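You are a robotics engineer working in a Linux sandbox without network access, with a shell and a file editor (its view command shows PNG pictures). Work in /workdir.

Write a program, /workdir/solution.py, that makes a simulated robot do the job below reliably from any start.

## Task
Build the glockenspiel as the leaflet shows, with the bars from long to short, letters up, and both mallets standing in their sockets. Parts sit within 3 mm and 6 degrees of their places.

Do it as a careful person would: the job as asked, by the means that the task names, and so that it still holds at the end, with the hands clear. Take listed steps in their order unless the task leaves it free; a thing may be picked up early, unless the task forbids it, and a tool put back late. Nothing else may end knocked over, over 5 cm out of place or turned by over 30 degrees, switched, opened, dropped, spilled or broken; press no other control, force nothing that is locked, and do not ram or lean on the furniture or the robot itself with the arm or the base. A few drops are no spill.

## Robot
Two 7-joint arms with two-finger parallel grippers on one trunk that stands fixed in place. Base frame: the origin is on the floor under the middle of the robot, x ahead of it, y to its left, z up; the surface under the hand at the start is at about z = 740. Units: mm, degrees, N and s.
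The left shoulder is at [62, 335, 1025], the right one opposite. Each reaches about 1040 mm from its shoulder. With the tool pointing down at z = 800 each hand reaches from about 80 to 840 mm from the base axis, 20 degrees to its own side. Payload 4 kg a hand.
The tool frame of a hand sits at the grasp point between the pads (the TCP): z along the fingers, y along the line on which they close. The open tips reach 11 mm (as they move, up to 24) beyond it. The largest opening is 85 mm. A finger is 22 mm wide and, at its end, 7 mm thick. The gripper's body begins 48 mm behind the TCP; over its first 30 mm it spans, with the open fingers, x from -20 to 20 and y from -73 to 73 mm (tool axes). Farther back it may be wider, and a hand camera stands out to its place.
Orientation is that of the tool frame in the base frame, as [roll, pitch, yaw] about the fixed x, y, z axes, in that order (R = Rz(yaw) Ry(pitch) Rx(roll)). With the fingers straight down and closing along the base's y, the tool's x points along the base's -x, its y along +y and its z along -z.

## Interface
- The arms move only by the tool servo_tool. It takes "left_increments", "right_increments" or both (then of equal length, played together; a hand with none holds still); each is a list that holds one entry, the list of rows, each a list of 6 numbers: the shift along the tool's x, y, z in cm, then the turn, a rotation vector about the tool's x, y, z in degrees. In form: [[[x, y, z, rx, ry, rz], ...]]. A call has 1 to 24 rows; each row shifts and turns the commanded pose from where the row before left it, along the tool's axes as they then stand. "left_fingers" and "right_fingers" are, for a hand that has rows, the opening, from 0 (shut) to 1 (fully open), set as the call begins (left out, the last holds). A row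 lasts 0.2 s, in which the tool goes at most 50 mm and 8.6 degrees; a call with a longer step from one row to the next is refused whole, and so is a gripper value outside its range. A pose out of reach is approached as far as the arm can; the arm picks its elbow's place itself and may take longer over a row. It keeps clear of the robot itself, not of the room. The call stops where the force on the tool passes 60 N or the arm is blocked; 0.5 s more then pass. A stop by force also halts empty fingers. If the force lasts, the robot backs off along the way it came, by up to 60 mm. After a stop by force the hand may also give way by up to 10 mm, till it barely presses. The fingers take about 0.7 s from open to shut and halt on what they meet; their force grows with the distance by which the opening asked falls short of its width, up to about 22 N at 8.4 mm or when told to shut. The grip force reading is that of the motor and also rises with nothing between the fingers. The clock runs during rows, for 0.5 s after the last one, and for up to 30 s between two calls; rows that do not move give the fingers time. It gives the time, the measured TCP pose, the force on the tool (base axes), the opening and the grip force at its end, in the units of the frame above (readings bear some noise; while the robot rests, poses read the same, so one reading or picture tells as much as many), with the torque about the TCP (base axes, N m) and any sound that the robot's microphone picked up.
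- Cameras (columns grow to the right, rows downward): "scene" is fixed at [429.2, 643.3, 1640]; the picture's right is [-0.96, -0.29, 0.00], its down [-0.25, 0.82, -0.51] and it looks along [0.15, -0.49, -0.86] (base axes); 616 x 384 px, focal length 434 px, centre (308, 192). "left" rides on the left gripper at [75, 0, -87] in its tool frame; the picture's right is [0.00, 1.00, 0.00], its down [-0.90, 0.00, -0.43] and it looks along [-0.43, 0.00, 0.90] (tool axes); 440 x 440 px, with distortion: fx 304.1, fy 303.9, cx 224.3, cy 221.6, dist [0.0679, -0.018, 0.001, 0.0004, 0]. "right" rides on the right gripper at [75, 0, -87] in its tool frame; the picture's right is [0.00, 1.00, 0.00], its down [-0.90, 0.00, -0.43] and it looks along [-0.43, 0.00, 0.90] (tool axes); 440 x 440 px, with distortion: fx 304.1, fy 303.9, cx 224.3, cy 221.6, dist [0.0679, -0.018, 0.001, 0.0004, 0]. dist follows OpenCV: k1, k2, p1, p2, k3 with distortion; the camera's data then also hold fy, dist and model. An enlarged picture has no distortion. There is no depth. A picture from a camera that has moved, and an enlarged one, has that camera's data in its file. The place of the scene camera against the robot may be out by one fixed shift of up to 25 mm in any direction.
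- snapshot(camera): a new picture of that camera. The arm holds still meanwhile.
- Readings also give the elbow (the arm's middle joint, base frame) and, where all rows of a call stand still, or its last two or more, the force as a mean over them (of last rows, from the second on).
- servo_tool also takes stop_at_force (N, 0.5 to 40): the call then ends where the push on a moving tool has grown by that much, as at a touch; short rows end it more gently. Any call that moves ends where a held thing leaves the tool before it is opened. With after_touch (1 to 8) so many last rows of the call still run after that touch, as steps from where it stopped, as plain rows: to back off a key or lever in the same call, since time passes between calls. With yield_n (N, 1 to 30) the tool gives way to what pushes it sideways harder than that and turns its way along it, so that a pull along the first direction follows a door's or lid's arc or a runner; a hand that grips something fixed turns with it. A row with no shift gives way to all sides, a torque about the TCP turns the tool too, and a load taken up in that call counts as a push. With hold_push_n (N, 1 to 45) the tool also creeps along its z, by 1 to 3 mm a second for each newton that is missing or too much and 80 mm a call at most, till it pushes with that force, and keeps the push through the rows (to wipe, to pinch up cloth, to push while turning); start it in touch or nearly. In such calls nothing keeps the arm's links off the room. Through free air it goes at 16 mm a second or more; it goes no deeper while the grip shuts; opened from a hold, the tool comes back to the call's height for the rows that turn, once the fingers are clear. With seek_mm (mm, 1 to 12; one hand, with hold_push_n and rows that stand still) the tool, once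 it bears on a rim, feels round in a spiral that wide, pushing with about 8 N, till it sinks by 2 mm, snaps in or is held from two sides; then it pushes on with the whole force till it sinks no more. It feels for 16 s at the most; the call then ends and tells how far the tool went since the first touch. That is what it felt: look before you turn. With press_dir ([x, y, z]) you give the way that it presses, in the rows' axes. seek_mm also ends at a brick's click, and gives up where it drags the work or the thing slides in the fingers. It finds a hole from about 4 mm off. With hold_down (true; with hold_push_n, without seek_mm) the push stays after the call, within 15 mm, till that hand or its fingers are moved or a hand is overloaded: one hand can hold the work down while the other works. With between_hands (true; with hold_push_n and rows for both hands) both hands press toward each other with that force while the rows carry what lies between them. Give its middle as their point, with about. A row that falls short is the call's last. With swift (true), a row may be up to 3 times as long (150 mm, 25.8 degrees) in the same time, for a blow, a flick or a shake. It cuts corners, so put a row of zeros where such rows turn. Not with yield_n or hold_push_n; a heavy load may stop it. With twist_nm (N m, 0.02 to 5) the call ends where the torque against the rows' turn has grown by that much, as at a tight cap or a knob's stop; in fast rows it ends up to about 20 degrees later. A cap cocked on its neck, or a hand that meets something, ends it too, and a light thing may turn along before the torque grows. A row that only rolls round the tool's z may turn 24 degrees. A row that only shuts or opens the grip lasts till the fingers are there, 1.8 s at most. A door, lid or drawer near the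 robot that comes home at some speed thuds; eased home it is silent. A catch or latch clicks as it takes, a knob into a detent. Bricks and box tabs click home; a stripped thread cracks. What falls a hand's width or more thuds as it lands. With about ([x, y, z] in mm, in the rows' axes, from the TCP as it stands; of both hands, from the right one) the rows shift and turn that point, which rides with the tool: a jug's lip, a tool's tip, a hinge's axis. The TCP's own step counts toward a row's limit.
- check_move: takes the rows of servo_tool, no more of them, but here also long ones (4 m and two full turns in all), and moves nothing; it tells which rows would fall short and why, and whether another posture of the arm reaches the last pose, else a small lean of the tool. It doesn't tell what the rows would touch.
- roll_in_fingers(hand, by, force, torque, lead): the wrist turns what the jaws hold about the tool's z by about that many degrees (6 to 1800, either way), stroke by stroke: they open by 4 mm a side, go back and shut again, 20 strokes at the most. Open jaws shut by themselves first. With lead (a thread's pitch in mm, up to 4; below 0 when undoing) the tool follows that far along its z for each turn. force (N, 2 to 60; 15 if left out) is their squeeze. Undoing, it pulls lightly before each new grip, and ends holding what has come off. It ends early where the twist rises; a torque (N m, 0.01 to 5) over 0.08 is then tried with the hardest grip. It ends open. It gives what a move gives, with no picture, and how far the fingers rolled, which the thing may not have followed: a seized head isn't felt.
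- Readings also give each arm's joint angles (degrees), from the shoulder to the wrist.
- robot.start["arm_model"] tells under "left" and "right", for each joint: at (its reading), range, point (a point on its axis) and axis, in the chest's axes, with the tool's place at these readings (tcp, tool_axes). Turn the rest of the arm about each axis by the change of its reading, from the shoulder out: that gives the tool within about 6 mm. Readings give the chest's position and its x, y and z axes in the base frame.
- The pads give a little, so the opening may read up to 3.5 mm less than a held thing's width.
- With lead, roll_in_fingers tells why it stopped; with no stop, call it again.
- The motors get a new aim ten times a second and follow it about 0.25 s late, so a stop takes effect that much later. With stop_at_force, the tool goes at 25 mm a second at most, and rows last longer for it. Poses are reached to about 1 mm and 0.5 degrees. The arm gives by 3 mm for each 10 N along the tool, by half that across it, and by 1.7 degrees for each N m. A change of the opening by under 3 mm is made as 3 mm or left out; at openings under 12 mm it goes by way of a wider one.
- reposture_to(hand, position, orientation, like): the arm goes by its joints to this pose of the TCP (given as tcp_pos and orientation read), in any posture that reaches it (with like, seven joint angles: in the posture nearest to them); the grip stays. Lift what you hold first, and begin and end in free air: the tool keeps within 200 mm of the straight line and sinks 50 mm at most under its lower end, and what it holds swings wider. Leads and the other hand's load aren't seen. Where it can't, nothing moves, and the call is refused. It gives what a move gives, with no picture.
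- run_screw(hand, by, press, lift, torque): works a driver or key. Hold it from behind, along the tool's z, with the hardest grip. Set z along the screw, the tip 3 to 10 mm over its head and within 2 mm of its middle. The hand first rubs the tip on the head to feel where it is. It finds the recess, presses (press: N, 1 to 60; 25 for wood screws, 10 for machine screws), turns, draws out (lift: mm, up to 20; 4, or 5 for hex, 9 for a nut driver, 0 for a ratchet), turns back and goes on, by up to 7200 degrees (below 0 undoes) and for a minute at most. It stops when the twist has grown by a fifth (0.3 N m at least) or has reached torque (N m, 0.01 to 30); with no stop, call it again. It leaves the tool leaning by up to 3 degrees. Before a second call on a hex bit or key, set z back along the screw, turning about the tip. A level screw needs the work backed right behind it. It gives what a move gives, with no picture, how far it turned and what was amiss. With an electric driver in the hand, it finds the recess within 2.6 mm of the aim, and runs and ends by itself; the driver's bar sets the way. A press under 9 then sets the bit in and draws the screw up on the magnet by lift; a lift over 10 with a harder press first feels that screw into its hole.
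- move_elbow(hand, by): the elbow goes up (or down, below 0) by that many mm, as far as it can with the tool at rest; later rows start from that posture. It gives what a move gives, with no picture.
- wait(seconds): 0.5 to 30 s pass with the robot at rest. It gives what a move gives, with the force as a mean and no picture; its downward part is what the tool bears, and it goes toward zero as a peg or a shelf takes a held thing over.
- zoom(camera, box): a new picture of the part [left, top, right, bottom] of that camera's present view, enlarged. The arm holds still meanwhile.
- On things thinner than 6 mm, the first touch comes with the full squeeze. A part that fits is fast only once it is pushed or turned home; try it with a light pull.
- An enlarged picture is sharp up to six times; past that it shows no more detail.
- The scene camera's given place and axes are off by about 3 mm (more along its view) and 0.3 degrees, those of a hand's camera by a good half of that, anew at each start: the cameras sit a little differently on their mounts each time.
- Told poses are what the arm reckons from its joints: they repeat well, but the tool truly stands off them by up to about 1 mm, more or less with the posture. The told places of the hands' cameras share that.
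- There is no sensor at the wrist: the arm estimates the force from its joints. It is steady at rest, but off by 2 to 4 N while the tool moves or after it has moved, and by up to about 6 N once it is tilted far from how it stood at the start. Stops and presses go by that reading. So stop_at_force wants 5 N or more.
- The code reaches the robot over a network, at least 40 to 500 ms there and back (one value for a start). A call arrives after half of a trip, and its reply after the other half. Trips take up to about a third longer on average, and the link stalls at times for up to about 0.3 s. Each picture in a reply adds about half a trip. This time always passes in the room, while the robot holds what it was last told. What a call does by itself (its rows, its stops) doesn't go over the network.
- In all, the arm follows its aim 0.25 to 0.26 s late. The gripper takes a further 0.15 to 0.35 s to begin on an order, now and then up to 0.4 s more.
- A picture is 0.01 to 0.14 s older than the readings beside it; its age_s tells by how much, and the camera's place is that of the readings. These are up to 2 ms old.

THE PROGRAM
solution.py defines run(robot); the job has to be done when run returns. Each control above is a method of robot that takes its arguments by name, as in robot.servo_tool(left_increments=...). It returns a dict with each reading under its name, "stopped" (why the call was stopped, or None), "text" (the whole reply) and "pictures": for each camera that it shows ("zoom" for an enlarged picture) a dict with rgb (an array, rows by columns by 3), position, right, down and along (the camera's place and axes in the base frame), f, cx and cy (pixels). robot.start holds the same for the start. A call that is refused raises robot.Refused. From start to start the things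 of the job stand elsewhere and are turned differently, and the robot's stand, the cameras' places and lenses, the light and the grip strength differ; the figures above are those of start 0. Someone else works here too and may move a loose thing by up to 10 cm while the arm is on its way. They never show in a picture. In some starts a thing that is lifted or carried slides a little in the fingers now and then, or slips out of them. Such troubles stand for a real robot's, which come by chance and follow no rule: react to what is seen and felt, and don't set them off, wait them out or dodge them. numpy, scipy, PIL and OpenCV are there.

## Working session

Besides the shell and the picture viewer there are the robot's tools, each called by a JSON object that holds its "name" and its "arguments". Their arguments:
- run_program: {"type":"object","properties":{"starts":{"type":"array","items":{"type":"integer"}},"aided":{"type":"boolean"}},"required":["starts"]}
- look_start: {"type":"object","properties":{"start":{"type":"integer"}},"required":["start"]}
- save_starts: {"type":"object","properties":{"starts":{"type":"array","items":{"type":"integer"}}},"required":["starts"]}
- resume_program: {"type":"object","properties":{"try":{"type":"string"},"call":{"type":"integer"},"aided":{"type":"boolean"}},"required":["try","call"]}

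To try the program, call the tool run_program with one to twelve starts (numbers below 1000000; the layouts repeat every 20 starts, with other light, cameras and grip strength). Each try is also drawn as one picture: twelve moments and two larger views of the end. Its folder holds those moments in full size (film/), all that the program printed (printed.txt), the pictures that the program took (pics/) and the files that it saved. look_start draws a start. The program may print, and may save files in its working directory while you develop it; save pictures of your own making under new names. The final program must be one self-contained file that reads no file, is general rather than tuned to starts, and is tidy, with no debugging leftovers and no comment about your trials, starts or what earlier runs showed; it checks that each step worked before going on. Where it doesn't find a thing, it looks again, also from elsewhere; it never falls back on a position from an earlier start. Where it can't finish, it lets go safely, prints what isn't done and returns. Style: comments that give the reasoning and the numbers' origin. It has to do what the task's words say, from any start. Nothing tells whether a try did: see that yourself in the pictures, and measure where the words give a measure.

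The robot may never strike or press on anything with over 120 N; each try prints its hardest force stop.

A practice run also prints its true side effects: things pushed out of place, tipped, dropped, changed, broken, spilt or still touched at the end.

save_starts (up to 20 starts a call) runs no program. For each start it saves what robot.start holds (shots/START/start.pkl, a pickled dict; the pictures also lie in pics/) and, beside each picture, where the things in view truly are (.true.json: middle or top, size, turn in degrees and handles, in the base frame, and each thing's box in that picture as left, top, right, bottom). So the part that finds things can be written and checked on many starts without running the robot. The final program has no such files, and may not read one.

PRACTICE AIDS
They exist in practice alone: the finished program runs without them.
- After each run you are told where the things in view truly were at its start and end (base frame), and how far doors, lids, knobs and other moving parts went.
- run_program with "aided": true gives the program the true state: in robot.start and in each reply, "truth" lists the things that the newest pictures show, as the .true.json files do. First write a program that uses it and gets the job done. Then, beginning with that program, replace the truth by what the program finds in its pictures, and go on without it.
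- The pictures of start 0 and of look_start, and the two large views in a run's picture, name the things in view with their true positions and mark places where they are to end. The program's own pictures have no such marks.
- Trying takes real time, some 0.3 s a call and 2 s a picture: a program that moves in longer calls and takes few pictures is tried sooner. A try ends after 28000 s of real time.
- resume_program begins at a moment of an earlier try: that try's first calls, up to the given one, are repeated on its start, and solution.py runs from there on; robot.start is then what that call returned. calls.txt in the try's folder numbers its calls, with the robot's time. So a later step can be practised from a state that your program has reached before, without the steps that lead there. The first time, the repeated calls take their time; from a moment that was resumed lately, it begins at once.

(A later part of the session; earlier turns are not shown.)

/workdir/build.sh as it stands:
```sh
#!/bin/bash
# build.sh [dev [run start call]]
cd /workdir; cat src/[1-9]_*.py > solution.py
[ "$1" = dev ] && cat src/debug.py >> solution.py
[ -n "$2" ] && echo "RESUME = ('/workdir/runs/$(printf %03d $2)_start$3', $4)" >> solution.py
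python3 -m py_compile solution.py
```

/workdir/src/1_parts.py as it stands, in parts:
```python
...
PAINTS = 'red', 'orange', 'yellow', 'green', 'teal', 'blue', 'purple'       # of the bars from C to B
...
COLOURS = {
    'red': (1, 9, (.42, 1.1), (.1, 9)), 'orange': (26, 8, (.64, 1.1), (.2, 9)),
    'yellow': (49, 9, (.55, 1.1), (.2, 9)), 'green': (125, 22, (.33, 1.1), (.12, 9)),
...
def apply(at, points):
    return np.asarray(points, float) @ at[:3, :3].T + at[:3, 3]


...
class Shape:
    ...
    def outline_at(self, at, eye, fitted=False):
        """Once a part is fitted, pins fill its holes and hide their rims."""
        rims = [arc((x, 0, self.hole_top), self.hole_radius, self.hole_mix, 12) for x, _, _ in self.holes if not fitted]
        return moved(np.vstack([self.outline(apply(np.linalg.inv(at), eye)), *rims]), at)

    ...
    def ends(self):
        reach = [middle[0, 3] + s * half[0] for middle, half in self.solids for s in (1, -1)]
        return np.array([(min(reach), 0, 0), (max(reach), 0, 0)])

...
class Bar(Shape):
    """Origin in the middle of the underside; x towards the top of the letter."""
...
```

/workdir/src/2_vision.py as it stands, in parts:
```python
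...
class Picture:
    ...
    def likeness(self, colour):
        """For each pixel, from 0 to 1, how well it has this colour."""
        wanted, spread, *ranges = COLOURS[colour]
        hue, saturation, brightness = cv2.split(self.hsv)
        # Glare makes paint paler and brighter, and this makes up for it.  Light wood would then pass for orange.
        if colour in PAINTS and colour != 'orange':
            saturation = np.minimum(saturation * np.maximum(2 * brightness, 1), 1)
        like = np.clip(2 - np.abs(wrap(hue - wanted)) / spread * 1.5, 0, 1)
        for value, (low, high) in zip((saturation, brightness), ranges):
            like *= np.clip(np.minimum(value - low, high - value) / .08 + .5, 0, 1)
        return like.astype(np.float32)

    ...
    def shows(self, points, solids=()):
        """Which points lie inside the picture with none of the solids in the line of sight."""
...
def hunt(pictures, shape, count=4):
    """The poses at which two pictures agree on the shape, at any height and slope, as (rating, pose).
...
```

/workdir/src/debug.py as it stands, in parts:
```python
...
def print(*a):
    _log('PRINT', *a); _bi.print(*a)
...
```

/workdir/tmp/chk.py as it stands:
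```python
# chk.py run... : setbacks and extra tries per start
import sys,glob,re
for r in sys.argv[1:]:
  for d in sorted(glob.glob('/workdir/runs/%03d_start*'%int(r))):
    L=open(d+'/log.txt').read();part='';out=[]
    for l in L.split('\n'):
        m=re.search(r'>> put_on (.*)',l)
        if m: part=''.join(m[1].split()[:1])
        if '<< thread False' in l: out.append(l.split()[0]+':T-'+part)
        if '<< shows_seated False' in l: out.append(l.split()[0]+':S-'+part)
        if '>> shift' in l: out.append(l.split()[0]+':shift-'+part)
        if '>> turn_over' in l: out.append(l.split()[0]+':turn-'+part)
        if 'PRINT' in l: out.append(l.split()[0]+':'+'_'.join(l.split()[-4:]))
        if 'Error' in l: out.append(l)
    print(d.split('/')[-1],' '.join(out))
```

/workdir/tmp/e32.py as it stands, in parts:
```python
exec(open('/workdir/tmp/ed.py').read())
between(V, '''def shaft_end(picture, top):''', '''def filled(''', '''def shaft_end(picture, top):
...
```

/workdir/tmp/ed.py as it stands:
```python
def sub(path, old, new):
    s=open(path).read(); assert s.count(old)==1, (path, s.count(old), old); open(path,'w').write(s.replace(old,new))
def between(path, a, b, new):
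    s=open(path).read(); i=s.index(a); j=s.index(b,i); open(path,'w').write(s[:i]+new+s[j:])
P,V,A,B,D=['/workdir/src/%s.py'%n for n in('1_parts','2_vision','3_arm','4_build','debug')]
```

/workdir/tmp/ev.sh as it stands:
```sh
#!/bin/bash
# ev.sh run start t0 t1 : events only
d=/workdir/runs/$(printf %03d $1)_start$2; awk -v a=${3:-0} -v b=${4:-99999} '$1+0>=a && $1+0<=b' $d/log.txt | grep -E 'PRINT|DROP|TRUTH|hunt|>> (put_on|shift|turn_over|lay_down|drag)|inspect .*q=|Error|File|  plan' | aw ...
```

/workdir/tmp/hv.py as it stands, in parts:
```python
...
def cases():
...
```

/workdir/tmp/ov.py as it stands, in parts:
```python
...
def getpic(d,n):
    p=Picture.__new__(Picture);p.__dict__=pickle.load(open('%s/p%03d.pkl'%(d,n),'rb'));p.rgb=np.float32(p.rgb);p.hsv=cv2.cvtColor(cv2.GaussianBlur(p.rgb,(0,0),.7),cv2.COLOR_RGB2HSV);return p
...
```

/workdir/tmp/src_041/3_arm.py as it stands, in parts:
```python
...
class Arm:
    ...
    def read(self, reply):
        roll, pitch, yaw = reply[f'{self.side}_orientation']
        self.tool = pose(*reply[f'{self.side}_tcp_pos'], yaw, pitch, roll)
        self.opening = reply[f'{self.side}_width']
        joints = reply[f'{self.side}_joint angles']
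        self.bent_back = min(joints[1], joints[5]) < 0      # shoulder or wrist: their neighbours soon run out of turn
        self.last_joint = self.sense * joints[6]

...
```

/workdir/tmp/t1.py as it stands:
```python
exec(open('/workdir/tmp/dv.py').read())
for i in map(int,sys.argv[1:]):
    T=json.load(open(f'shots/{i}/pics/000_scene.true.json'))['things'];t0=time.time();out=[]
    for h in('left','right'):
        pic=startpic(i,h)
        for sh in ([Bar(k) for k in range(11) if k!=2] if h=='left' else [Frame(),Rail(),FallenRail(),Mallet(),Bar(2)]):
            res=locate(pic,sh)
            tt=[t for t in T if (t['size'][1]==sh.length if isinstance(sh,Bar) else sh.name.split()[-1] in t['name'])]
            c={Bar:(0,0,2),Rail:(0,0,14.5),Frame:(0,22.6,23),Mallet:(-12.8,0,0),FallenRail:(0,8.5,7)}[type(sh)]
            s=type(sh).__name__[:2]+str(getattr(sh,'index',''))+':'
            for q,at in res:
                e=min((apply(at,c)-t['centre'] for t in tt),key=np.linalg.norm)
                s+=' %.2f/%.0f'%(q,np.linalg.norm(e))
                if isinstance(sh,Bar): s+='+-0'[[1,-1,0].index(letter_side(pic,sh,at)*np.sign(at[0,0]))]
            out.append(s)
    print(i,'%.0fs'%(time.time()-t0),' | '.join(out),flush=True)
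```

View /workdir/tmp/a.png

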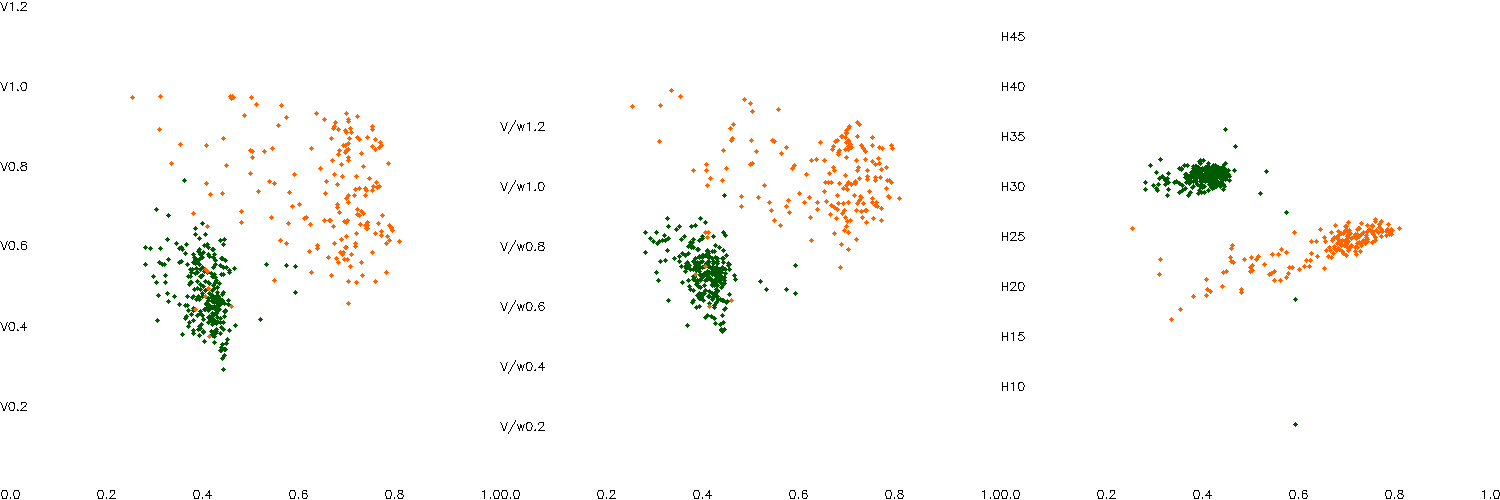

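```bash
cd /workdir && python3 - <<'E'
exec(open('tmp/ed.py').read())
sub(V,'''        # Glare makes paint paler and brighter, and this makes up for it.  Light wood would then pass for orange.
        if colour in PAINTS and colour != 'orange':
''','''        if colour in PAINTS:        # glare makes paint paler and brighter, so brightness over a half makes up for it
''')
sub(P,"'orange': (26, 8, (.64, 1.1), (.2, 9))","'orange': (24, 7, (.64, 1.1), (.2, 9))")
E
cat > tmp/hv3.py <<'E'
exec(open('/workdir/tmp/hv.py').read().split("src=open")[0])
def work(c):
    d,a,b,k,truth=c; ps=[getpic(d,a),getpic(d,b)]; bar=Bar(k)
    vis=min(p.shows(bar.outline_at(truth,p.eye)[:,:3]).mean() for p in ps)
    return d[-11:],a,k,round(vis,2),[(round(float(s),2),round(min(np.linalg.norm(apply(at,bar.ends)-apply(truth,bar.ends[::s_]),axis=1).max() for s_ in(1,-1)))) for s,at in hunt(ps,bar) if s>.45]
if __name__=='__main__':
    with mp.Pool(2) as P:
        for r in P.map(work,[c for c in cases() if c[3] in(1,8)],1):
            if r[3]>.5 or r[4]: print(*r)
E
export OMP_NUM_THREADS=1 OPENBLAS_NUM_THREADS=1; python3 tmp/hv3.py; (python3 tmp/t1.py $(seq 0 9) > tmp/t1_new_a.txt &  python3 tmp/t1.py $(seq 10 19) > tmp/t1_new_b.txt; wait); cat tmp/t1_new_?.txt | grep -o -E 'Ba(1|8):[^|]*' | tr '\n' ' '; echo; grep -o -E 'Ba(1|8):[^|]*' tmp/t1_old.txt | tr '\n' ' '
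```

```text
037_start70 32 1 1.0 [(1.0, 4), (1.0, 4)]
037_start71 28 1 0.96 []
037_start71 30 1 0.62 [(0.91, 1), (0.74, 183), (0.91, 1), (0.91, 1)]
037_start71 36 1 1.0 [(0.82, 5), (0.82, 5), (0.86, 5)]
037_start71 38 1 0.58 [(0.55, 12), (0.47, 46), (0.47, 48)]
037_start71 46 1 0.84 [(0.96, 3), (0.49, 95), (0.47, 67)]
037_start71 48 1 0.44 [(0.47, 190), (0.86, 4)]
037_start71 54 1 1.0 [(1.0, 4), (1.0, 3), (1.0, 4)]
043_start79 98 8 1.0 [(1.0, 6), (1.0, 5), (1.0, 5)]
Ba1: 1.00/2+  Ba8: 0.89/3+  Ba1: 1.00/4+  Ba8: 1.00/3+  Ba1: 1.00/1+  Ba8: 1.00/2+  Ba1: 1.00/3+  Ba8: 1.00/3+  Ba1: 1.00/4+  Ba8: 0.89/3+  Ba1: 1.00/1+  Ba8: 1.00/2+  Ba1: 1.00/2+  Ba8: 1.00/2+  Ba1: 1.00/4+  Ba8: 1.00/5+  Ba1: 0.84/4+  Ba8: 1.00/4+  Ba1:  Ba8: 1.00/2+  Ba1: 0.93/3+  Ba8: 1.00/3+  Ba1: 0.90/2+  Ba8: 1.00/3+  Ba1: 1.00/2+  Ba8: 1.00/1+  Ba1:  Ba8: 1.00/3+  Ba1: 1.00/3+  Ba8: 0.92/3+  Ba1: 1.00/3+  Ba8: 0.94/3+  Ba1: 1.00/4+  Ba8: 0.97/4+  Ba1: 0.71/11+  Ba8: 1.00/2+  Ba1:  Ba8: 1.00/4+ 0.64/1580  Ba1: 1.00/3+  Ba8: 0.94/2+  
Ba1: 1.00/2+  Ba8: 0.82/3+  Ba1: 1.00/4+  Ba8: 1.00/3+  Ba1: 1.00/1+  Ba8: 1.00/2+  Ba1: 1.00/3+  Ba8: 1.00/3+  Ba1: 1.00/4+  Ba8: 0.89/3+  Ba1: 1.00/1+  Ba8: 1.00/2+  Ba1: 1.00/2+  Ba8: 1.00/2+  Ba1: 1.00/4+  Ba8: 1.00/5+  Ba1: 0.85/4+  Ba8: 1.00/4+  Ba1:  Ba8: 1.00/2+  Ba1: 0.92/3+  Ba8: 1.00/3+  Ba1: 0.90/2+  Ba8: 1.00/3+  Ba1: 1.00/2+  Ba8: 1.00/1+  Ba1:  Ba8: 1.00/3+  Ba1: 1.00/3+  Ba8: 0.92/3+  Ba1: 1.00/3+  Ba8: 0.94/3+  Ba1: 1.00/4+  Ba8: 0.97/4+  Ba1: 0.71/11+  Ba8: 1.00/2+  Ba1:  Ba8: 1.00/4+ 0.64/1580  Ba1: 1.00/3+  Ba8: 0.94/3+  
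```

```bash
cd /workdir && ./build.sh dev; awk 'length>120' src/[1-4]*.py
```

```text
(no output)
```

{"name": "run_program", "arguments": {"starts": [98,99,100,101,102,103,104,105,106,107,108,109]}}

```text
start 98: the program ran to its end; ended at 610 s after 359 calls; force stops 0; side effects: none; picture: runs/045_start98/film.png
truly, at the start (base frame, mm): glockenspiel frame middle [453.0, -61.0, 763.0], turned -180.0 degrees; pin rail middle [434.0, -270.0, 768.0], turned -4.0 degrees; pin rail middle [458.0, -355.0, 768.0], turned -3.0 degrees; long red chime bar middle [529.0, 272.0, 756.0], turned -88.0 degrees; long orange chime bar middle [365.0, 265.0, 756.0], turned -88.0 degrees; long yellow chime bar middle [382.0, -247.0, 756.0], turned -93.0 degrees; long green chime bar middle [369.0, 165.0, 756.0], turned -88.0 degrees; teal chime bar middle [524.0, 372.0, 756.0], turned -88.0 degrees; blue chime bar middle [361.0, 365.0, 756.0], turned -88.0 degrees; purple chime bar middle [533.0, 172.0, 756.0], turned -88.0 degrees; short red chime bar middle [367.0, 215.0, 756.0], turned -88.0 degrees; short orange chime bar middle [527.0, 322.0, 756.0], turned -88.0 degrees; short yellow chime bar middle [363.0, 315.0, 756.0], turned -88.0 degrees; short green chime bar middle [531.0, 222.0, 756.0], turned -88.0 degrees; wooden mallet middle [452.0, -407.0, 757.0], turned -94.0 degrees; wooden mallet middle [449.0, -452.0, 757.0], turned -94.0 degrees
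truly, at the end (base frame, mm): glockenspiel frame middle [453.0, -59.0, 763.0], turned -180.0 degrees; pin rail middle [453.0, -66.0, 784.0], turned -3.0 degrees; pin rail middle [453.0, -8.0, 784.0], turned 3.0 degrees; long red chime bar middle [575.0, -37.0, 786.0], turned 180.0 degrees; long orange chime bar middle [552.0, -37.0, 786.0], turned -180.0 degrees; long yellow chime bar middle [527.0, -37.0, 786.0], turned -180.0 degrees; long green chime bar middle [502.0, -37.0, 786.0], turned -180.0 degrees; teal chime bar middle [478.0, -37.0, 786.0], turned -180.0 degrees; blue chime bar middle [453.0, -37.0, 786.0], turned 180.0 degrees; purple chime bar middle [429.0, -37.0, 786.0], turned -180.0 degrees; short red chime bar middle [404.0, -37.0, 786.0], turned -180.0 degrees; short orange chime bar middle [380.0, -38.0, 786.0], turned -180.0 degrees; short yellow chime bar middle [355.0, -37.0, 786.0], turned 180.0 degrees; short green chime bar middle [330.0, -37.0, 786.0], turned -180.0 degrees; wooden mallet middle [321.0, -115.0, 834.0], turned 27.0 degrees; wooden mallet middle [370.0, -114.0, 834.0], turned 26.0 degrees
The glockenspiel is built.

start 99: the program ran to its end; ended at 740 s after 378 calls; force stops 0; side effects: none; picture: runs/045_start99/film.png
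truly, at the start (base frame, mm): glockenspiel frame middle [575.0, -79.0, 763.0], turned 151.0 degrees; pin rail middle [594.0, -325.0, 768.0], turned 5.0 degrees; pin rail middle [533.0, -391.0, 768.0], turned -2.0 degrees; long red chime bar middle [650.0, 217.0, 756.0], turned -89.0 degrees; long orange chime bar middle [486.0, 214.0, 756.0], turned -89.0 degrees; long yellow chime bar middle [455.0, -285.0, 756.0], turned -92.0 degrees; long green chime bar middle [489.0, 114.0, 756.0], turned -89.0 degrees; teal chime bar middle [648.0, 317.0, 756.0], turned -89.0 degrees; blue chime bar middle [484.0, 314.0, 756.0], turned -89.0 degrees; purple chime bar middle [653.0, 118.0, 756.0], turned -89.0 degrees; short red chime bar middle [488.0, 164.0, 756.0], turned -89.0 degrees; short orange chime bar middle [649.0, 267.0, 756.0], turned -89.0 degrees; short yellow chime bar middle [485.0, 264.0, 756.0], turned -89.0 degrees; short green chime bar middle [652.0, 167.0, 756.0], turned -89.0 degrees; wooden mallet middle [528.0, -443.0, 757.0], turned -92.0 degrees; wooden mallet middle [526.0, -488.0, 757.0], turned -92.0 degrees
truly, at the end (base frame, mm): glockenspiel frame middle [574.0, -79.0, 763.0], turned 151.0 degrees; pin rail middle [599.0, -34.0, 784.0], turned 154.0 degrees; pin rail middle [570.0, -85.0, 784.0], turned -32.0 degrees; long red chime bar middle [692.0, -119.0, 786.0], turned 150.0 degrees; long orange chime bar middle [670.0, -107.0, 786.0], turned 151.0 degrees; long yellow chime bar middle [649.0, -95.0, 786.0], turned 151.0 degrees; long green chime bar middle [627.0, -83.0, 786.0], turned 151.0 degrees; teal chime bar middle [606.0, -71.0, 786.0], turned 151.0 degrees; blue chime bar middle [585.0, -59.0, 786.0], turned 151.0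 degrees; purple chime bar middle [563.0, -48.0, 786.0], turned 151.0 degrees; short red chime bar middle [541.0, -36.0, 786.0], turned 151.0 degrees; short orange chime bar middle [521.0, -24.0, 786.0], turned 151.0 degrees; short yellow chime bar middle [499.0, -12.0, 786.0], turned 151.0 degrees; short green chime bar middle [478.0, 0.0, 786.0], turned 151.0 degrees; wooden mallet middle [433.0, -64.0, 834.0], turned -138.0 degrees; wooden mallet middle [470.0, -86.0, 834.0], turned 27.0 degrees
The glockenspiel is built.

start 100: the program ran to its end; ended at 774 s after 362 calls; force stops 0; side effects: none; picture: runs/045_start100/film.png
truly, at the start (base frame, mm): glockenspiel frame middle [611.0, 57.0, 763.0], turned -40.0 degrees; pin rail middle [600.0, -219.0, 768.0], turned -7.0 degrees; pin rail middle [594.0, -269.0, 768.0], turned -7.0 degrees; long red chime bar middle [686.0, 371.0, 756.0], turned -92.0 degrees; long orange chime bar middle [522.0, 376.0, 756.0], turned -92.0 degrees; long yellow chime bar middle [525.0, -157.0, 756.0], turned -97.0 degrees; long green chime bar middle [519.0, 277.0, 756.0], turned -92.0 degrees; teal chime bar middle [689.0, 471.0, 756.0], turned -92.0 degrees; blue chime bar middle [525.0, 476.0, 756.0], turned -92.0 degrees; purple chime bar middle [683.0, 271.0, 756.0], turned -92.0 degrees; short red chime bar middle [520.0, 326.0, 756.0], turned -92.0 degrees; short orange chime bar middle [687.0, 421.0, 756.0], turned -92.0 degrees; short yellow chime bar middle [523.0, 426.0, 756.0], turned -92.0 degrees; short green chime bar middle [684.0, 321.0, 756.0], turned -92.0 degrees; wooden mallet middle [586.0, -321.0, 757.0], turned -97.0 degrees; wooden mallet middle [580.0, -366.0, 757.0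], turned -97.0 degrees
truly, at the end (base frame, mm): glockenspiel frame middle [612.0, 56.0, 763.0], turned -39.0 degrees; pin rail middle [616.0, 61.0, 784.0], turned 137.0 degrees; pin rail middle [579.0, 16.0, 784.0], turned 144.0 degrees; long red chime bar middle [503.0, 117.0, 786.0], turned -39.0 degrees; long orange chime bar middle [522.0, 101.0, 786.0], turned -39.0 degrees; long yellow chime bar middle [542.0, 86.0, 786.0], turned -39.0 degrees; long green chime bar middle [559.0, 70.0, 786.0], turned -39.0 degrees; blue chime bar middle [598.0, 38.0, 786.0], turned -39.0 degrees; purple chime bar middle [617.0, 23.0, 786.0], turned -39.0 degrees; short red chime bar middle [636.0, 8.0, 786.0], turned -39.0 degrees; short orange chime bar middle [654.0, -8.0, 786.0], turned -39.0 degrees; short yellow chime bar middle [674.0, -23.0, 786.0], turned -39.0 degrees; short green chime bar middle [693.0, -39.0, 786.0], turned -39.0 degrees; wooden mallet middle [748.0, 16.0, 834.0], turned 2.0 degrees; wooden mallet middle [712.0, 47.0, 834.0], turned -103.0 degrees; closet door middle [477.0, -666.0, 1056.0], slid to 880.0 (shut 0.0, open 880.0)
truly, parts that move: closet door slides from 0 (shut) to 880 (open) mm: 880 at the start, 880 to 880 on the way, 880 at the end
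The glockenspiel is built.

start 101: the program ran to its end; ended at 640 s after 369 calls; force stops 0; side effects: none; picture: runs/045_start101/film.png
truly, at the start (base frame, mm): glockenspiel frame middle [556.0, -57.0, 763.0], turned -24.0 degrees; pin rail middle [555.0, -318.0, 768.0], turned 0.0 degrees; pin rail middle [555.0, -368.0, 768.0], turned 0.0 degrees; long red chime bar middle [642.0, 269.0, 756.0], turned -88.0 degrees; long orange chime bar middle [478.0, 263.0, 756.0], turned -88.0 degrees; long yellow chime bar middle [473.0, -265.0, 756.0], turned -90.0 degrees; long green chime bar middle [482.0, 163.0, 756.0], turned -88.0 degrees; teal chime bar middle [637.0, 369.0, 756.0], turned -88.0 degrees; blue chime bar middle [474.0, 362.0, 756.0], turned -88.0 degrees; purple chime bar middle [646.0, 169.0, 756.0], turned -88.0 degrees; short red chime bar middle [480.0, 213.0, 756.0], turned -88.0 degrees; short orange chime bar middle [639.0, 319.0, 756.0], turned -88.0 degrees; short yellow chime bar middle [476.0, 313.0, 756.0], turned -88.0 degrees; short green chime bar middle [644.0, 219.0, 756.0], turned -88.0 degrees; wooden mallet middle [552.0, -420.0, 757.0], turned -90.0 degrees; wooden mallet middle [552.0, -465.0, 757.0], turned -90.0 degrees
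truly, at the end (base frame, mm): glockenspiel frame middle [556.0, -57.0, 763.0], turned -24.0 degrees; pin rail middle [559.0, -52.0, 784.0], turned -27.0 degrees; pin rail middle [536.0, -105.0, 784.0], turned -20.0 degrees; long red chime bar middle [436.0, -29.0, 786.0], turned -23.0 degrees; long orange chime bar middle [458.0, -39.0, 786.0], turned -23.0 degrees; long yellow chime bar middle [481.0, -49.0, 786.0], turned -24.0 degrees; long green chime bar middle [503.0, -58.0, 786.0], turned -23.0 degrees; teal chime bar middle [524.0, -69.0, 786.0], turned -24.0 degrees; blue chime bar middle [547.0, -79.0, 786.0], turned -23.0 degrees; purple chime bar middle [569.0, -88.0, 786.0], turned -23.0 degrees; short red chime bar middle [592.0, -97.0, 786.0], turned -23.0 degrees; short orange chime bar middle [615.0, -107.0, 786.0], turned -23.0 degrees; short yellow chime bar middle [638.0, -118.0, 786.0], turned -23.0 degrees; short green chime bar middle [660.0, -127.0, 786.0], turned -23.0 degrees; wooden mallet middle [698.0, -59.0, 834.0], turned -131.0 degrees; wooden mallet middle [657.0, -39.0, 834.0], turned -132.0 degrees
The glockenspiel is built.

start 102: the program ran to its end; ended at 718 s after 349 calls; force stops 0; side effects: none; picture: runs/045_start102/film.png
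truly, at the start (base frame, mm): glockenspiel frame middle [544.0, 2.0, 763.0], turned 103.0 degrees; pin rail middle [513.0, -277.0, 768.0], turned 8.0 degrees; pin rail middle [544.0, -319.0, 768.0], turned 2.0 degrees; long red chime bar middle [637.0, 315.0, 756.0], turned -90.0 degrees; long orange chime bar middle [473.0, 315.0, 756.0], turned -90.0 degrees; long yellow chime bar middle [458.0, -219.0, 756.0], turned -88.0 degrees; long green chime bar middle [473.0, 215.0, 756.0], turned -90.0 degrees; teal chime bar middle [637.0, 415.0, 756.0], turned -90.0 degrees; blue chime bar middle [473.0, 415.0, 756.0], turned -90.0 degrees; purple chime bar middle [637.0, 215.0, 756.0], turned -90.0 degrees; short red chime bar middle [473.0, 265.0, 756.0], turned -90.0 degrees; short orange chime bar middle [637.0, 365.0, 756.0], turned -90.0 degrees; short yellow chime bar middle [473.0, 365.0, 756.0], turned -90.0 degrees; short green chime bar middle [637.0, 265.0, 756.0], turned -90.0 degrees; wooden mallet middle [544.0, -371.0, 757.0], turned -88.0 degrees; wooden mallet middle [545.0, -416.0, 757.0], turned -88.0 degrees
truly, at the end (base frame, mm): glockenspiel frame middle [542.0, 1.0, 763.0], turned 103.0 degrees; pin rail middle [536.0, 0.0, 784.0], turned 100.0 degrees; pin rail middle [593.0, 13.0, 784.0], turned 106.0 degrees; long red chime bar middle [592.0, -113.0, 786.0], turned 102.0 degrees; long orange chime bar middle [586.0, -89.0, 786.0], turned 103.0 degrees; long yellow chime bar middle [581.0, -65.0, 786.0], turned 103.0 degrees; long green chime bar middle [575.0, -42.0, 786.0], turned 103.0 degrees; teal chime bar middle [569.0, -18.0, 786.0], turned 102.0 degrees; blue chime bar middle [565.0, 6.0, 786.0], turned 102.0 degrees;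 purple chime bar middle [560.0, 30.0, 786.0], turned 103.0 degrees; short red chime bar middle [554.0, 54.0, 786.0], turned 102.0 degrees; short orange chime bar middle [548.0, 78.0, 786.0], turned 102.0 degrees; short yellow chime bar middle [543.0, 102.0, 786.0], turned 103.0 degrees; short green chime bar middle [537.0, 126.0, 786.0], turned 102.0 degrees; wooden mallet middle [469.0, 74.0, 834.0], turned 39.0 degrees; wooden mallet middle [460.0, 114.0, 834.0], turned 40.0 degrees
The glockenspiel is built.

start 103: the program ran to its end; ended at 715 s after 401 calls; force stops 0; side effects: none; picture: runs/045_start103/film.png
truly, at the start (base frame, mm): glockenspiel frame middle [555.0, 53.0, 763.0], turned 90.0 degrees; pin rail middle [505.0, -218.0, 768.0], turned 0.0 degrees; pin rail middle [505.0, -268.0, 768.0], turned 0.0 degrees; long red chime bar middle [587.0, 362.0, 756.0], turned -91.0 degrees; long orange chime bar middle [423.0, 364.0, 756.0], turned -91.0 degrees; long yellow chime bar middle [423.0, -165.0, 756.0], turned -90.0 degrees; long green chime bar middle [422.0, 264.0, 756.0], turned -91.0 degrees; teal chime bar middle [589.0, 462.0, 756.0], turned -91.0 degrees; blue chime bar middle [425.0, 464.0, 756.0], turned -91.0 degrees; purple chime bar middle [586.0, 262.0, 756.0], turned -91.0 degrees; short red chime bar middle [423.0, 314.0, 756.0], turned -91.0 degrees; short orange chime bar middle [588.0, 412.0, 756.0], turned -91.0 degrees; short yellow chime bar middle [424.0, 414.0, 756.0], turned -91.0 degrees; short green chime bar middle [587.0, 312.0, 756.0], turned -91.0 degrees; wooden mallet middle [502.0, -321.0, 757.0], turned -90.0 degrees; wooden mallet middle [502.0, -366.0, 757.0], turned -90.0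 degrees
truly, at the end (base frame, mm): glockenspiel frame middle [554.0, 53.0, 763.0], turned 89.0 degrees; pin rail middle [606.0, 52.0, 784.0], turned -88.0 degrees; pin rail middle [548.0, 53.0, 784.0], turned -94.0 degrees; long red chime bar middle [575.0, -70.0, 786.0], turned 89.0 degrees; long orange chime bar middle [575.0, -45.0, 786.0], turned 89.0 degrees; long yellow chime bar middle [576.0, -21.0, 786.0], turned 90.0 degrees; long green chime bar middle [577.0, 3.0, 786.0], turned 89.0 degrees; teal chime bar middle [576.0, 28.0, 786.0], turned 90.0 degrees; blue chime bar middle [577.0, 52.0, 786.0], turned 89.0 degrees; purple chime bar middle [578.0, 77.0, 786.0], turned 89.0 degrees; short red chime bar middle [578.0, 102.0, 786.0], turned 89.0 degrees; short orange chime bar middle [578.0, 126.0, 786.0], turned 90.0 degrees; short yellow chime bar middle [577.0, 151.0, 786.0], turned 90.0 degrees; short green chime bar middle [579.0, 176.0, 786.0], turned 90.0 degrees; wooden mallet middle [501.0, 184.0, 834.0], turned 41.0 degrees; wooden mallet middle [499.0, 138.0, 834.0], turned 40.0 degrees
the pin rail no longer lies where it was seen
The glockenspiel is built.

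start 104: the program ran to its end; ended at 683 s after 388 calls; force stops 0; side effects: none; picture: runs/045_start104/film.png
truly, at the start (base frame, mm): glockenspiel frame middle [607.0, -65.0, 763.0], turned 4.0 degrees; pin rail middle [647.0, -274.0, 768.0], turned 5.0 degrees; pin rail middle [606.0, -359.0, 768.0], turned -7.0 degrees; long red chime bar middle [670.0, 265.0, 756.0], turned -92.0 degrees; long orange chime bar middle [506.0, 271.0, 756.0], turned -92.0 degrees; long yellow chime bar middle [537.0, -247.0, 756.0], turned -97.0 degrees; long green chime bar middle [503.0, 171.0, 756.0], turned -92.0 degrees; teal chime bar middle [674.0, 365.0, 756.0], turned -92.0 degrees; blue chime bar middle [510.0, 371.0, 756.0], turned -92.0 degrees; purple chime bar middle [667.0, 165.0, 756.0], turned -92.0 degrees; short red chime bar middle [505.0, 221.0, 756.0], turned -92.0 degrees; short orange chime bar middle [672.0, 315.0, 756.0], turned -92.0 degrees; short yellow chime bar middle [508.0, 321.0, 756.0], turned -92.0 degrees; short green chime bar middle [669.0, 215.0, 756.0], turned -92.0 degrees; wooden mallet middle [598.0, -411.0, 757.0], turned -97.0 degrees; wooden mallet middle [592.0, -455.0, 757.0], turned -97.0 degrees
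truly, at the end (base frame, mm): glockenspiel frame middle [608.0, -67.0, 763.0], turned 4.0 degrees; pin rail middle [608.0, -60.0, 784.0], turned 0.0 degrees; pin rail middle [611.0, -118.0, 784.0], turned 7.0 degrees; long red chime bar middle [488.0, -97.0, 786.0], turned 4.0 degrees; long orange chime bar middle [512.0, -96.0, 786.0], turned 3.0 degrees; long yellow chime bar middle [537.0, -94.0, 786.0], turned 4.0 degrees; long green chime bar middle [561.0, -92.0, 786.0], turned 4.0 degrees; teal chime bar middle [585.0, -91.0, 786.0], turned 4.0 degrees; blue chime bar middle [609.0, -90.0, 786.0], turned 3.0 degrees; purple chime bar middle [634.0, -88.0, 786.0], turned 4.0 degrees; short red chime bar middle [659.0, -86.0, 786.0], turned 4.0 degrees; short orange chime bar middle [684.0, -85.0, 786.0], turned 4.0 degrees; short yellow chime bar middle [708.0, -82.0, 786.0], turned 3.0 degrees; short green chime bar middle [732.0, -82.0, 786.0], turned 4.0 degrees; wooden mallet middle [690.0, -8.0, 834.0], turned -121.0 degrees; wooden mallet middle [735.0, -1.0, 834.0], turned -105.0 degrees
The glockenspiel is built.

start 105: the program ran to its end; ended at 718 s after 369 calls; force stops 0; side effects: none; picture: runs/045_start105/film.png
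truly, at the start (base frame, mm): glockenspiel frame middle [503.0, 58.0, 763.0], turned 55.0 degrees; pin rail middle [501.0, -211.0, 768.0], turned -2.0 degrees; pin rail middle [499.0, -261.0, 768.0], turned -2.0 degrees; long red chime bar middle [588.0, 372.0, 756.0], turned -91.0 degrees; long orange chime bar middle [424.0, 376.0, 756.0], turned -91.0 degrees; long yellow chime bar middle [422.0, -154.0, 756.0], turned -92.0 degrees; long green chime bar middle [422.0, 276.0, 756.0], turned -91.0 degrees; teal chime bar middle [590.0, 472.0, 756.0], turned -91.0 degrees; blue chime bar middle [426.0, 476.0, 756.0], turned -91.0 degrees; purple chime bar middle [586.0, 272.0, 756.0], turned -91.0 degrees; short red chime bar middle [423.0, 326.0, 756.0], turned -91.0 degrees; short orange chime bar middle [589.0, 422.0, 756.0], turned -91.0 degrees; short yellow chime bar middle [425.0, 426.0, 756.0], turned -91.0 degrees; short green chime bar middle [587.0, 322.0, 756.0], turned -91.0 degrees; wooden mallet middle [494.0, -313.0, 757.0], turned -93.0 degrees; wooden mallet middle [492.0, -358.0, 757.0], turned -93.0 degrees
truly, at the end (base frame, mm): glockenspiel frame middle [502.0, 59.0, 763.0], turned 54.0 degrees; pin rail middle [545.0, 28.0, 784.0], turned 57.0 degrees; pin rail middle [498.0, 62.0, 784.0], turned 51.0 degrees; long red chime bar middle [449.0, -54.0, 786.0], turned 54.0 degrees; long orange chime bar middle [463.0, -34.0, 786.0], turned 54.0 degrees; long yellow chime bar middle [478.0, -15.0, 786.0], turned 54.0 degrees; long green chime bar middle [493.0, 6.0, 786.0], turned 54.0 degrees; teal chime bar middle [507.0, 25.0, 786.0], turned 54.0 degrees; blue chime bar middle [522.0, 45.0, 786.0], turned 54.0 degrees; purple chime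 bar middle [535.0, 65.0, 786.0], turned 54.0 degrees; short red chime bar middle [550.0, 85.0, 786.0], turned 54.0 degrees; short orange chime bar middle [564.0, 105.0, 786.0], turned 55.0 degrees; short yellow chime bar middle [578.0, 124.0, 786.0], turned 54.0 degrees; short green chime bar middle [593.0, 145.0, 786.0], turned 54.0 degrees; wooden mallet middle [534.0, 195.0, 834.0], turned 36.0 degrees; wooden mallet middle [509.0, 159.0, 834.0], turned 35.0 degrees
The glockenspiel is built.

start 106: the program ran to its end; ended at 678 s after 370 calls; force stops 0; side effects: none; picture: runs/045_start106/film.png
truly, at the start (base frame, mm): glockenspiel frame middle [494.0, 103.0, 763.0], turned 14.0 degrees; pin rail middle [507.0, -204.0, 768.0], turned -3.0 degrees; pin rail middle [504.0, -254.0, 768.0], turned -3.0 degrees; long red chime bar middle [574.0, 370.0, 756.0], turned -89.0 degrees; long orange chime bar middle [410.0, 368.0, 756.0], turned -89.0 degrees; long yellow chime bar middle [428.0, -147.0, 756.0], turned -93.0 degrees; long green chime bar middle [411.0, 268.0, 756.0], turned -89.0 degrees; teal chime bar middle [572.0, 470.0, 756.0], turned -89.0 degrees; blue chime bar middle [408.0, 468.0, 756.0], turned -89.0 degrees; purple chime bar middle [575.0, 270.0, 756.0], turned -89.0 degrees; short red chime bar middle [411.0, 318.0, 756.0], turned -89.0 degrees; short orange chime bar middle [573.0, 420.0, 756.0], turned -89.0 degrees; short yellow chime bar middle [409.0, 418.0, 756.0], turned -89.0 degrees; short green chime bar middle [575.0, 320.0, 756.0], turned -89.0 degrees; wooden mallet middle [498.0, -306.0, 757.0], turned -93.0 degrees; chime bar board middle [492.0, 369.0, 747.0], turned -89.0 degrees
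truly, at the end (base frame, mm): glockenspiel frame middle [492.0, 105.0, 763.0], turned 13.0 degrees; pin rail middle [490.0, 111.0, 784.0], turned 10.0 degrees; pin rail middle [504.0, 54.0, 784.0], turned 17.0 degrees; long red chime bar middle [377.0, 54.0, 786.0], turned 13.0 degrees; long orange chime bar middle [401.0, 60.0, 786.0], turned 13.0 degrees; long yellow chime bar middle [426.0, 66.0, 786.0], turned 14.0 degrees; long green chime bar middle [449.0, 71.0, 786.0], turned 14.0 degrees; teal chime bar middle [472.0, 77.0, 786.0], turned 13.0 degrees; blue chime bar middle [497.0, 82.0, 786.0], turned 14.0 degrees; purple chime bar middle [520.0, 89.0, 786.0], turned 13.0 degrees; short red chime bar middle [544.0, 94.0, 786.0], turned 13.0 degrees; short orange chime bar middle [568.0, 99.0, 786.0], turned 13.0 degrees; short yellow chime bar middle [592.0, 105.0, 786.0], turned 13.0 degrees; short green chime bar middle [616.0, 111.0, 786.0], turned 13.0 degrees; wooden mallet middle [605.0, 190.0, 834.0], turned -96.0 degrees; wooden mallet middle [561.0, 180.0, 834.0], turned -95.0 degrees
truly, parts that move: closet door slides from 0 (shut) to 880 (open) mm: 880 at the start, 880 to 880 on the way, 880 at the end
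The glockenspiel is built.

start 107: the program ran to its end; ended at 651 s after 394 calls; force stops 0; side effects: none; picture: runs/045_start107/film.png
truly, at the start (base frame, mm): glockenspiel frame middle [504.0, -47.0, 763.0], turned -36.0 degrees; pin rail middle [468.0, -329.0, 768.0], turned -7.0 degrees; pin rail middle [498.0, -373.0, 768.0], turned -8.0 degrees; long red chime bar middle [598.0, 271.0, 756.0], turned -90.0 degrees; long orange chime bar middle [434.0, 271.0, 756.0], turned -90.0 degrees; long yellow chime bar middle [430.0, -260.0, 756.0], turned -98.0 degrees; long green chime bar middle [434.0, 171.0, 756.0], turned -90.0 degrees; teal chime bar middle [598.0, 371.0, 756.0], turned -90.0 degrees; blue chime bar middle [434.0, 371.0, 756.0], turned -90.0 degrees; purple chime bar middle [598.0, 171.0, 756.0], turned -90.0 degrees; short red chime bar middle [434.0, 221.0, 756.0], turned -90.0 degrees; short orange chime bar middle [598.0, 321.0, 756.0], turned -90.0 degrees; short yellow chime bar middle [434.0, 321.0, 756.0], turned -90.0 degrees; short green chime bar middle [598.0, 221.0, 756.0], turned -90.0 degrees; wooden mallet middle [488.0, -424.0, 757.0], turned -98.0 degrees; wooden mallet middle [482.0, -469.0, 757.0], turned -98.0 degrees
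truly, at the end (base frame, mm): glockenspiel frame middle [504.0, -48.0, 763.0], turned -36.0 degrees; pin rail middle [474.0, -90.0, 784.0], turned 147.0 degrees; pin rail middle [508.0, -43.0, 784.0], turned 141.0 degrees; long red chime bar middle [392.0, 6.0, 786.0], turned -36.0 degrees; long orange chime bar middle [412.0, -9.0, 786.0], turned -36.0 degrees; long yellow chime bar middle [431.0, -23.0, 786.0], turned -36.0 degrees; long green chime bar middle [452.0, -38.0, 786.0], turned -36.0 degrees; teal chime bar middle [471.0, -52.0, 786.0], turned -36.0 degrees; blue chime bar middle [491.0, -66.0, 786.0], turned -37.0 degrees; purple chime bar middle [510.0, -81.0, 786.0], turned -37.0 degrees; short red chime bar middle [530.0, -96.0, 786.0], turned -36.0 degrees; short orange chime bar middle [550.0, -110.0, 786.0], turned -37.0 degrees; short yellow chime bar middle [570.0, -124.0, 786.0], turned -36.0 degrees; short green chime bar middle [590.0, -138.0, 786.0], turned -37.0 degrees; wooden mallet middle [641.0, -80.0, 834.0], turned 20.0 degrees; wooden mallet middle [605.0, -56.0, 834.0], turned 20.0 degrees
the mallet slipped out of the fingers
The glockenspiel is built.

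start 108: the program ran to its end; ended at 859 s after 395 calls; force stops 0; side effects: none; picture: runs/045_start108/film.png
truly, at the start (base frame, mm): glockenspiel frame middle [457.0, 106.0, 763.0], turned 77.0 degrees; pin rail middle [535.0, -162.0, 768.0], turned -1.0 degrees; pin rail middle [534.0, -212.0, 768.0], turned -1.0 degrees; long red chime bar middle [587.0, 419.0, 756.0], turned -90.0 degrees; long orange chime bar middle [423.0, 419.0, 756.0], turned -90.0 degrees; long yellow chime bar middle [454.0, -107.0, 756.0], turned -91.0 degrees; long green chime bar middle [423.0, 319.0, 756.0], turned -90.0 degrees; teal chime bar middle [587.0, 519.0, 756.0], turned -90.0 degrees; blue chime bar middle [423.0, 519.0, 756.0], turned -90.0 degrees; purple chime bar middle [587.0, 319.0, 756.0], turned -90.0 degrees; short red chime bar middle [423.0, 369.0, 756.0], turned -90.0 degrees; short orange chime bar middle [587.0, 469.0, 756.0], turned -90.0 degrees; short yellow chime bar middle [423.0, 469.0, 756.0], turned -90.0 degrees; short green chime bar middle [587.0, 369.0, 756.0], turned -90.0 degrees; wooden mallet middle [529.0, -264.0, 757.0], turned -91.0 degrees; wooden mallet middle [528.0, -309.0, 757.0], turned -91.0 degrees
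truly, at the end (base frame, mm): glockenspiel frame middle [458.0, 105.0, 763.0], turned 77.0 degrees; pin rail middle [452.0, 107.0, 784.0], turned 74.0 degrees; pin rail middle [509.0, 94.0, 784.0], turned 80.0 degrees; long red chime bar middle [454.0, -19.0, 786.0], turned 77.0 degrees; long orange chime bar middle [459.0, 5.0, 786.0], turned 77.0 degrees; long yellow chime bar middle [465.0, 29.0, 786.0], turned 77.0 degrees; long green chime bar middle [470.0, 53.0, 786.0], turned 78.0 degrees; teal chime bar middle [475.0, 76.0, 786.0], turned 77.0 degrees; blue chime bar middle [481.0, 101.0, 786.0], turned 77.0 degrees; purple chime bar middle [486.0, 124.0, 786.0], turned 77.0 degrees; short red chime bar middle [492.0, 149.0, 786.0], turned 77.0 degrees; short orange chime bar middle [497.0, 172.0, 786.0], turned 77.0 degrees; short yellow chime bar middle [503.0, 196.0, 786.0], turned 77.0 degrees; short green chime bar middle [508.0, 220.0, 786.0], turned 77.0 degrees; wooden mallet middle [423.0, 203.0, 834.0], turned 44.0 degrees; wooden mallet middle [434.0, 243.0, 834.0], turned 42.0 degrees
the 105 mm blue bar is not to be made out in the fingers
the 105 mm blue bar slipped out of the fingers
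The glockenspiel is built.

start 109: the program ran to its end; ended at 751 s after 403 calls; force stops 0; side effects: none; picture: runs/045_start109/film.png
truly, at the start (base frame, mm): glockenspiel frame middle [394.0, -107.0, 763.0], turned 179.0 degrees; pin rail middle [401.0, -317.0, 768.0], turned 3.0 degrees; pin rail middle [403.0, -367.0, 768.0], turned 3.0 degrees; long red chime bar middle [500.0, 263.0, 756.0], turned -89.0 degrees; long orange chime bar middle [336.0, 259.0, 756.0], turned -89.0 degrees; long yellow chime bar middle [316.0, -268.0, 756.0], turned -87.0 degrees; long green chime bar middle [338.0, 159.0, 756.0], turned -89.0 degrees; teal chime bar middle [497.0, 363.0, 756.0], turned -89.0 degrees; blue chime bar middle [333.0, 359.0, 756.0], turned -89.0 degrees; purple chime bar middle [502.0, 163.0, 756.0], turned -89.0 degrees; short red chime bar middle [337.0, 209.0, 756.0], turned -89.0 degrees; short orange chime bar middle [498.0, 313.0, 756.0], turned -89.0 degrees; short yellow chime bar middle [335.0, 309.0, 756.0], turned -89.0 degrees; short green chime bar middle [501.0, 213.0, 756.0], turned -89.0 degrees; wooden mallet middle [403.0, -420.0, 757.0], turned -87.0 degrees; wooden mallet middle [405.0, -465.0, 757.0], turned -87.0 degrees
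truly, at the end (base frame, mm): glockenspiel frame middle [395.0, -107.0, 763.0], turned 178.0 degrees; pin rail middle [395.0, -113.0, 784.0], turned -5.0 degrees; pin rail middle [396.0, -55.0, 784.0], turned 2.0 degrees; long red chime bar middle [518.0, -88.0, 786.0], turned 178.0 degrees; long orange chime bar middle [493.0, -87.0, 786.0], turned 178.0 degrees; long yellow chime bar middle [469.0, -87.0, 786.0], turned 178.0 degrees; long green chime bar middle [445.0, -86.0, 786.0], turned 179.0 degrees; teal chime bar middle [420.0, -85.0, 786.0], turned 179.0 degrees; blue chime bar middle [396.0, -84.0, 786.0], turned 179.0 degrees; purple chime bar middle [371.0, -84.0, 786.0], turned 178.0 degrees; short red chime bar middle [347.0, -83.0, 786.0], turned 178.0 degrees; short orange chime bar middle [322.0, -83.0, 786.0], turned 179.0 degrees; short yellow chime bar middle [297.0, -82.0, 786.0], turned 179.0 degrees; short green chime bar middle [273.0, -82.0, 786.0], turned 179.0 degrees; wooden mallet middle [262.0, -160.0, 834.0], turned 40.0 degrees; wooden mallet middle [309.0, -158.0, 834.0], turned 25.0 degrees
the 95 mm red bar slipped out of the fingers
The glockenspiel is built.
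```

```bash
cd /workdir; cp -r src tmp/src_045; python3 tmp/chk.py 45; grep -n -B14 -A8 "not to be made out" runs/045_start108/log.txt | cut -c1-210 | sed 's/ q \[.*ey//'; tmp/ev.sh 45 103 0 120 170 | grep -v plan
```

```text
045_start100 768:The_glockenspiel_is_built.
045_start101 636:The_glockenspiel_is_built.
045_start102 712:The_glockenspiel_is_built.
045_start103 137:where_it_was_seen 170:shift-pin 710:The_glockenspiel_is_built.
045_start104 448:T-90 497:T-85 654:T-mallet 678:The_glockenspiel_is_built.
045_start105 712:The_glockenspiel_is_built.
045_start106 673:The_glockenspiel_is_built.
045_start107 572:out_of_the_fingers 584:shift-mallet 647:The_glockenspiel_is_built.
045_start108 448:out_in_the_fingers 449:out_of_the_fingers 853:The_glockenspiel_is_built.
045_start109 511:out_of_the_fingers 747:The_glockenspiel_is_built.
045_start98 606:The_glockenspiel_is_built.
045_start99 176:shift-130 735:The_glockenspiel_is_built.
455-  439   fit 44 inspect 105 mm blue bar q=1.00 [422.8 517.6 754.1|-0.0 -0.0 0.1] moved [0.46 0.46 0.10 -0.00 -0.00 0.05]
456-  439 >> pick left 105 mm blue bar  
457-  439 >> seize left 105 mm blue bar  
458-  440 servo 182 move l 1 [423.3 517.8 806.1|180.0 -0.2 179.9] lag [-0.54 0.16 -0.55 -0.00 0.20 0.16] w 34.0 F [0.5, -0.9, -2.0] 323  
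459-  442 servo 183 follow l 6 [423.6 517.8 783.4|180.0 -0.1 179.8] lag [-0.84 0.16 0.15 -0.00 0.10 0.26] w 34.0 F [1.6, 3.7, -0.7] 331  
460-  445 servo 184 follow l 7 [423.6 517.6 773.9|179.9 -0.1 179.9] lag [-0.84 -0.04 -0.35 -0.10 0.10 0.16] w 34.0 F [2.1, -0.3, -0.6] 334  
461-  446 servo 185 grip l 1 [423.8 517.6 774.2|180.0 -0.1 179.8] lag [-1.04 -0.04 -0.65 -0.00 0.10 0.26] w 20.0 F [1.9, -0.4, 0.1] 334  
462-  446 >> lift left
463-  448 servo 186 move l 2 [422.7 517.2 819.9|180.0 -0.1 179.8] lag [0.06 -0.44 -1.35 -0.00 0.10 0.26] w 20.0 F [2.9, 1.0, -2.1] 318  
464-  448 << lift True
465-  448 look 45 left [422.7 517.2 819.9|180.0 -0.1 179.8] 20.0
466-  448 >> see_load left 
467-  448   fit 45 see_load 105 mm blue bar q=0.25 [415.9 518.9 796.7|0.0 0.2 0.3] moved [0.20 0.50 -0.03 -0.00 0.17 0.52]
468-  448   fit 45 see_load 105 mm blue bar q=0.28 [416.7 518.5 793.7|-0.6 -17.8 1.6] moved [0.95 1.29 -0.32 -0.00 2.15 1.67]
469:  448 PRINT the 105 mm blue bar is not to be made out in the fingers
470-  449 servo 188 move l 4 [422.8 517.5 823.5|180.0 -0.1 179.9] lag [-0.06 24.95 25.32 -0.00 0.08 0.11] w 0.0 F [3.2, -0.2, 0.5] 317 stopped in row 1 (left hand): the held
471-  449 PRINT the 105 mm blue bar slipped out of the fingers
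472-  451 servo 189 grip l 1 [423.2 517.6 823.8|180.0 -0.1 179.8] lag [-0.40 0.10 -0.30 -0.00 0.08 0.21] w 10.0 F [4.0, 0.1, -0.4] 317  
473-  451 >> survey  
474-  454 servo 190 move l 13 [451.8 299.8 954.3|180.0 -0.2 85.6] lag [-0.41 -0.43 0.15 -0.00 0.19 0.49] w 85.2 F [3.8, -0.2, -1.0] 273  
475-  457 servo 191 move l 12 [477.4 100.3 1045.0|-179.9 0.0 -0.1] lag [-1.86 0.66 0.62 0.10 0.00 0.10] w 85.2 F [1.2, -0.5, -0.3] 240  
476-  457 look 46 left [477.4 100.3 1045.0|-179.9 0.0 -0.1] 85.2
477-  457 >> find  
 30 >> put_on pin rail 
 64 fit 3 inspect pin rail q=0.42 [478.5 -269.0 754.8|0.0 -0.0 -0.2]
 96 >> put_on pin rail 
```

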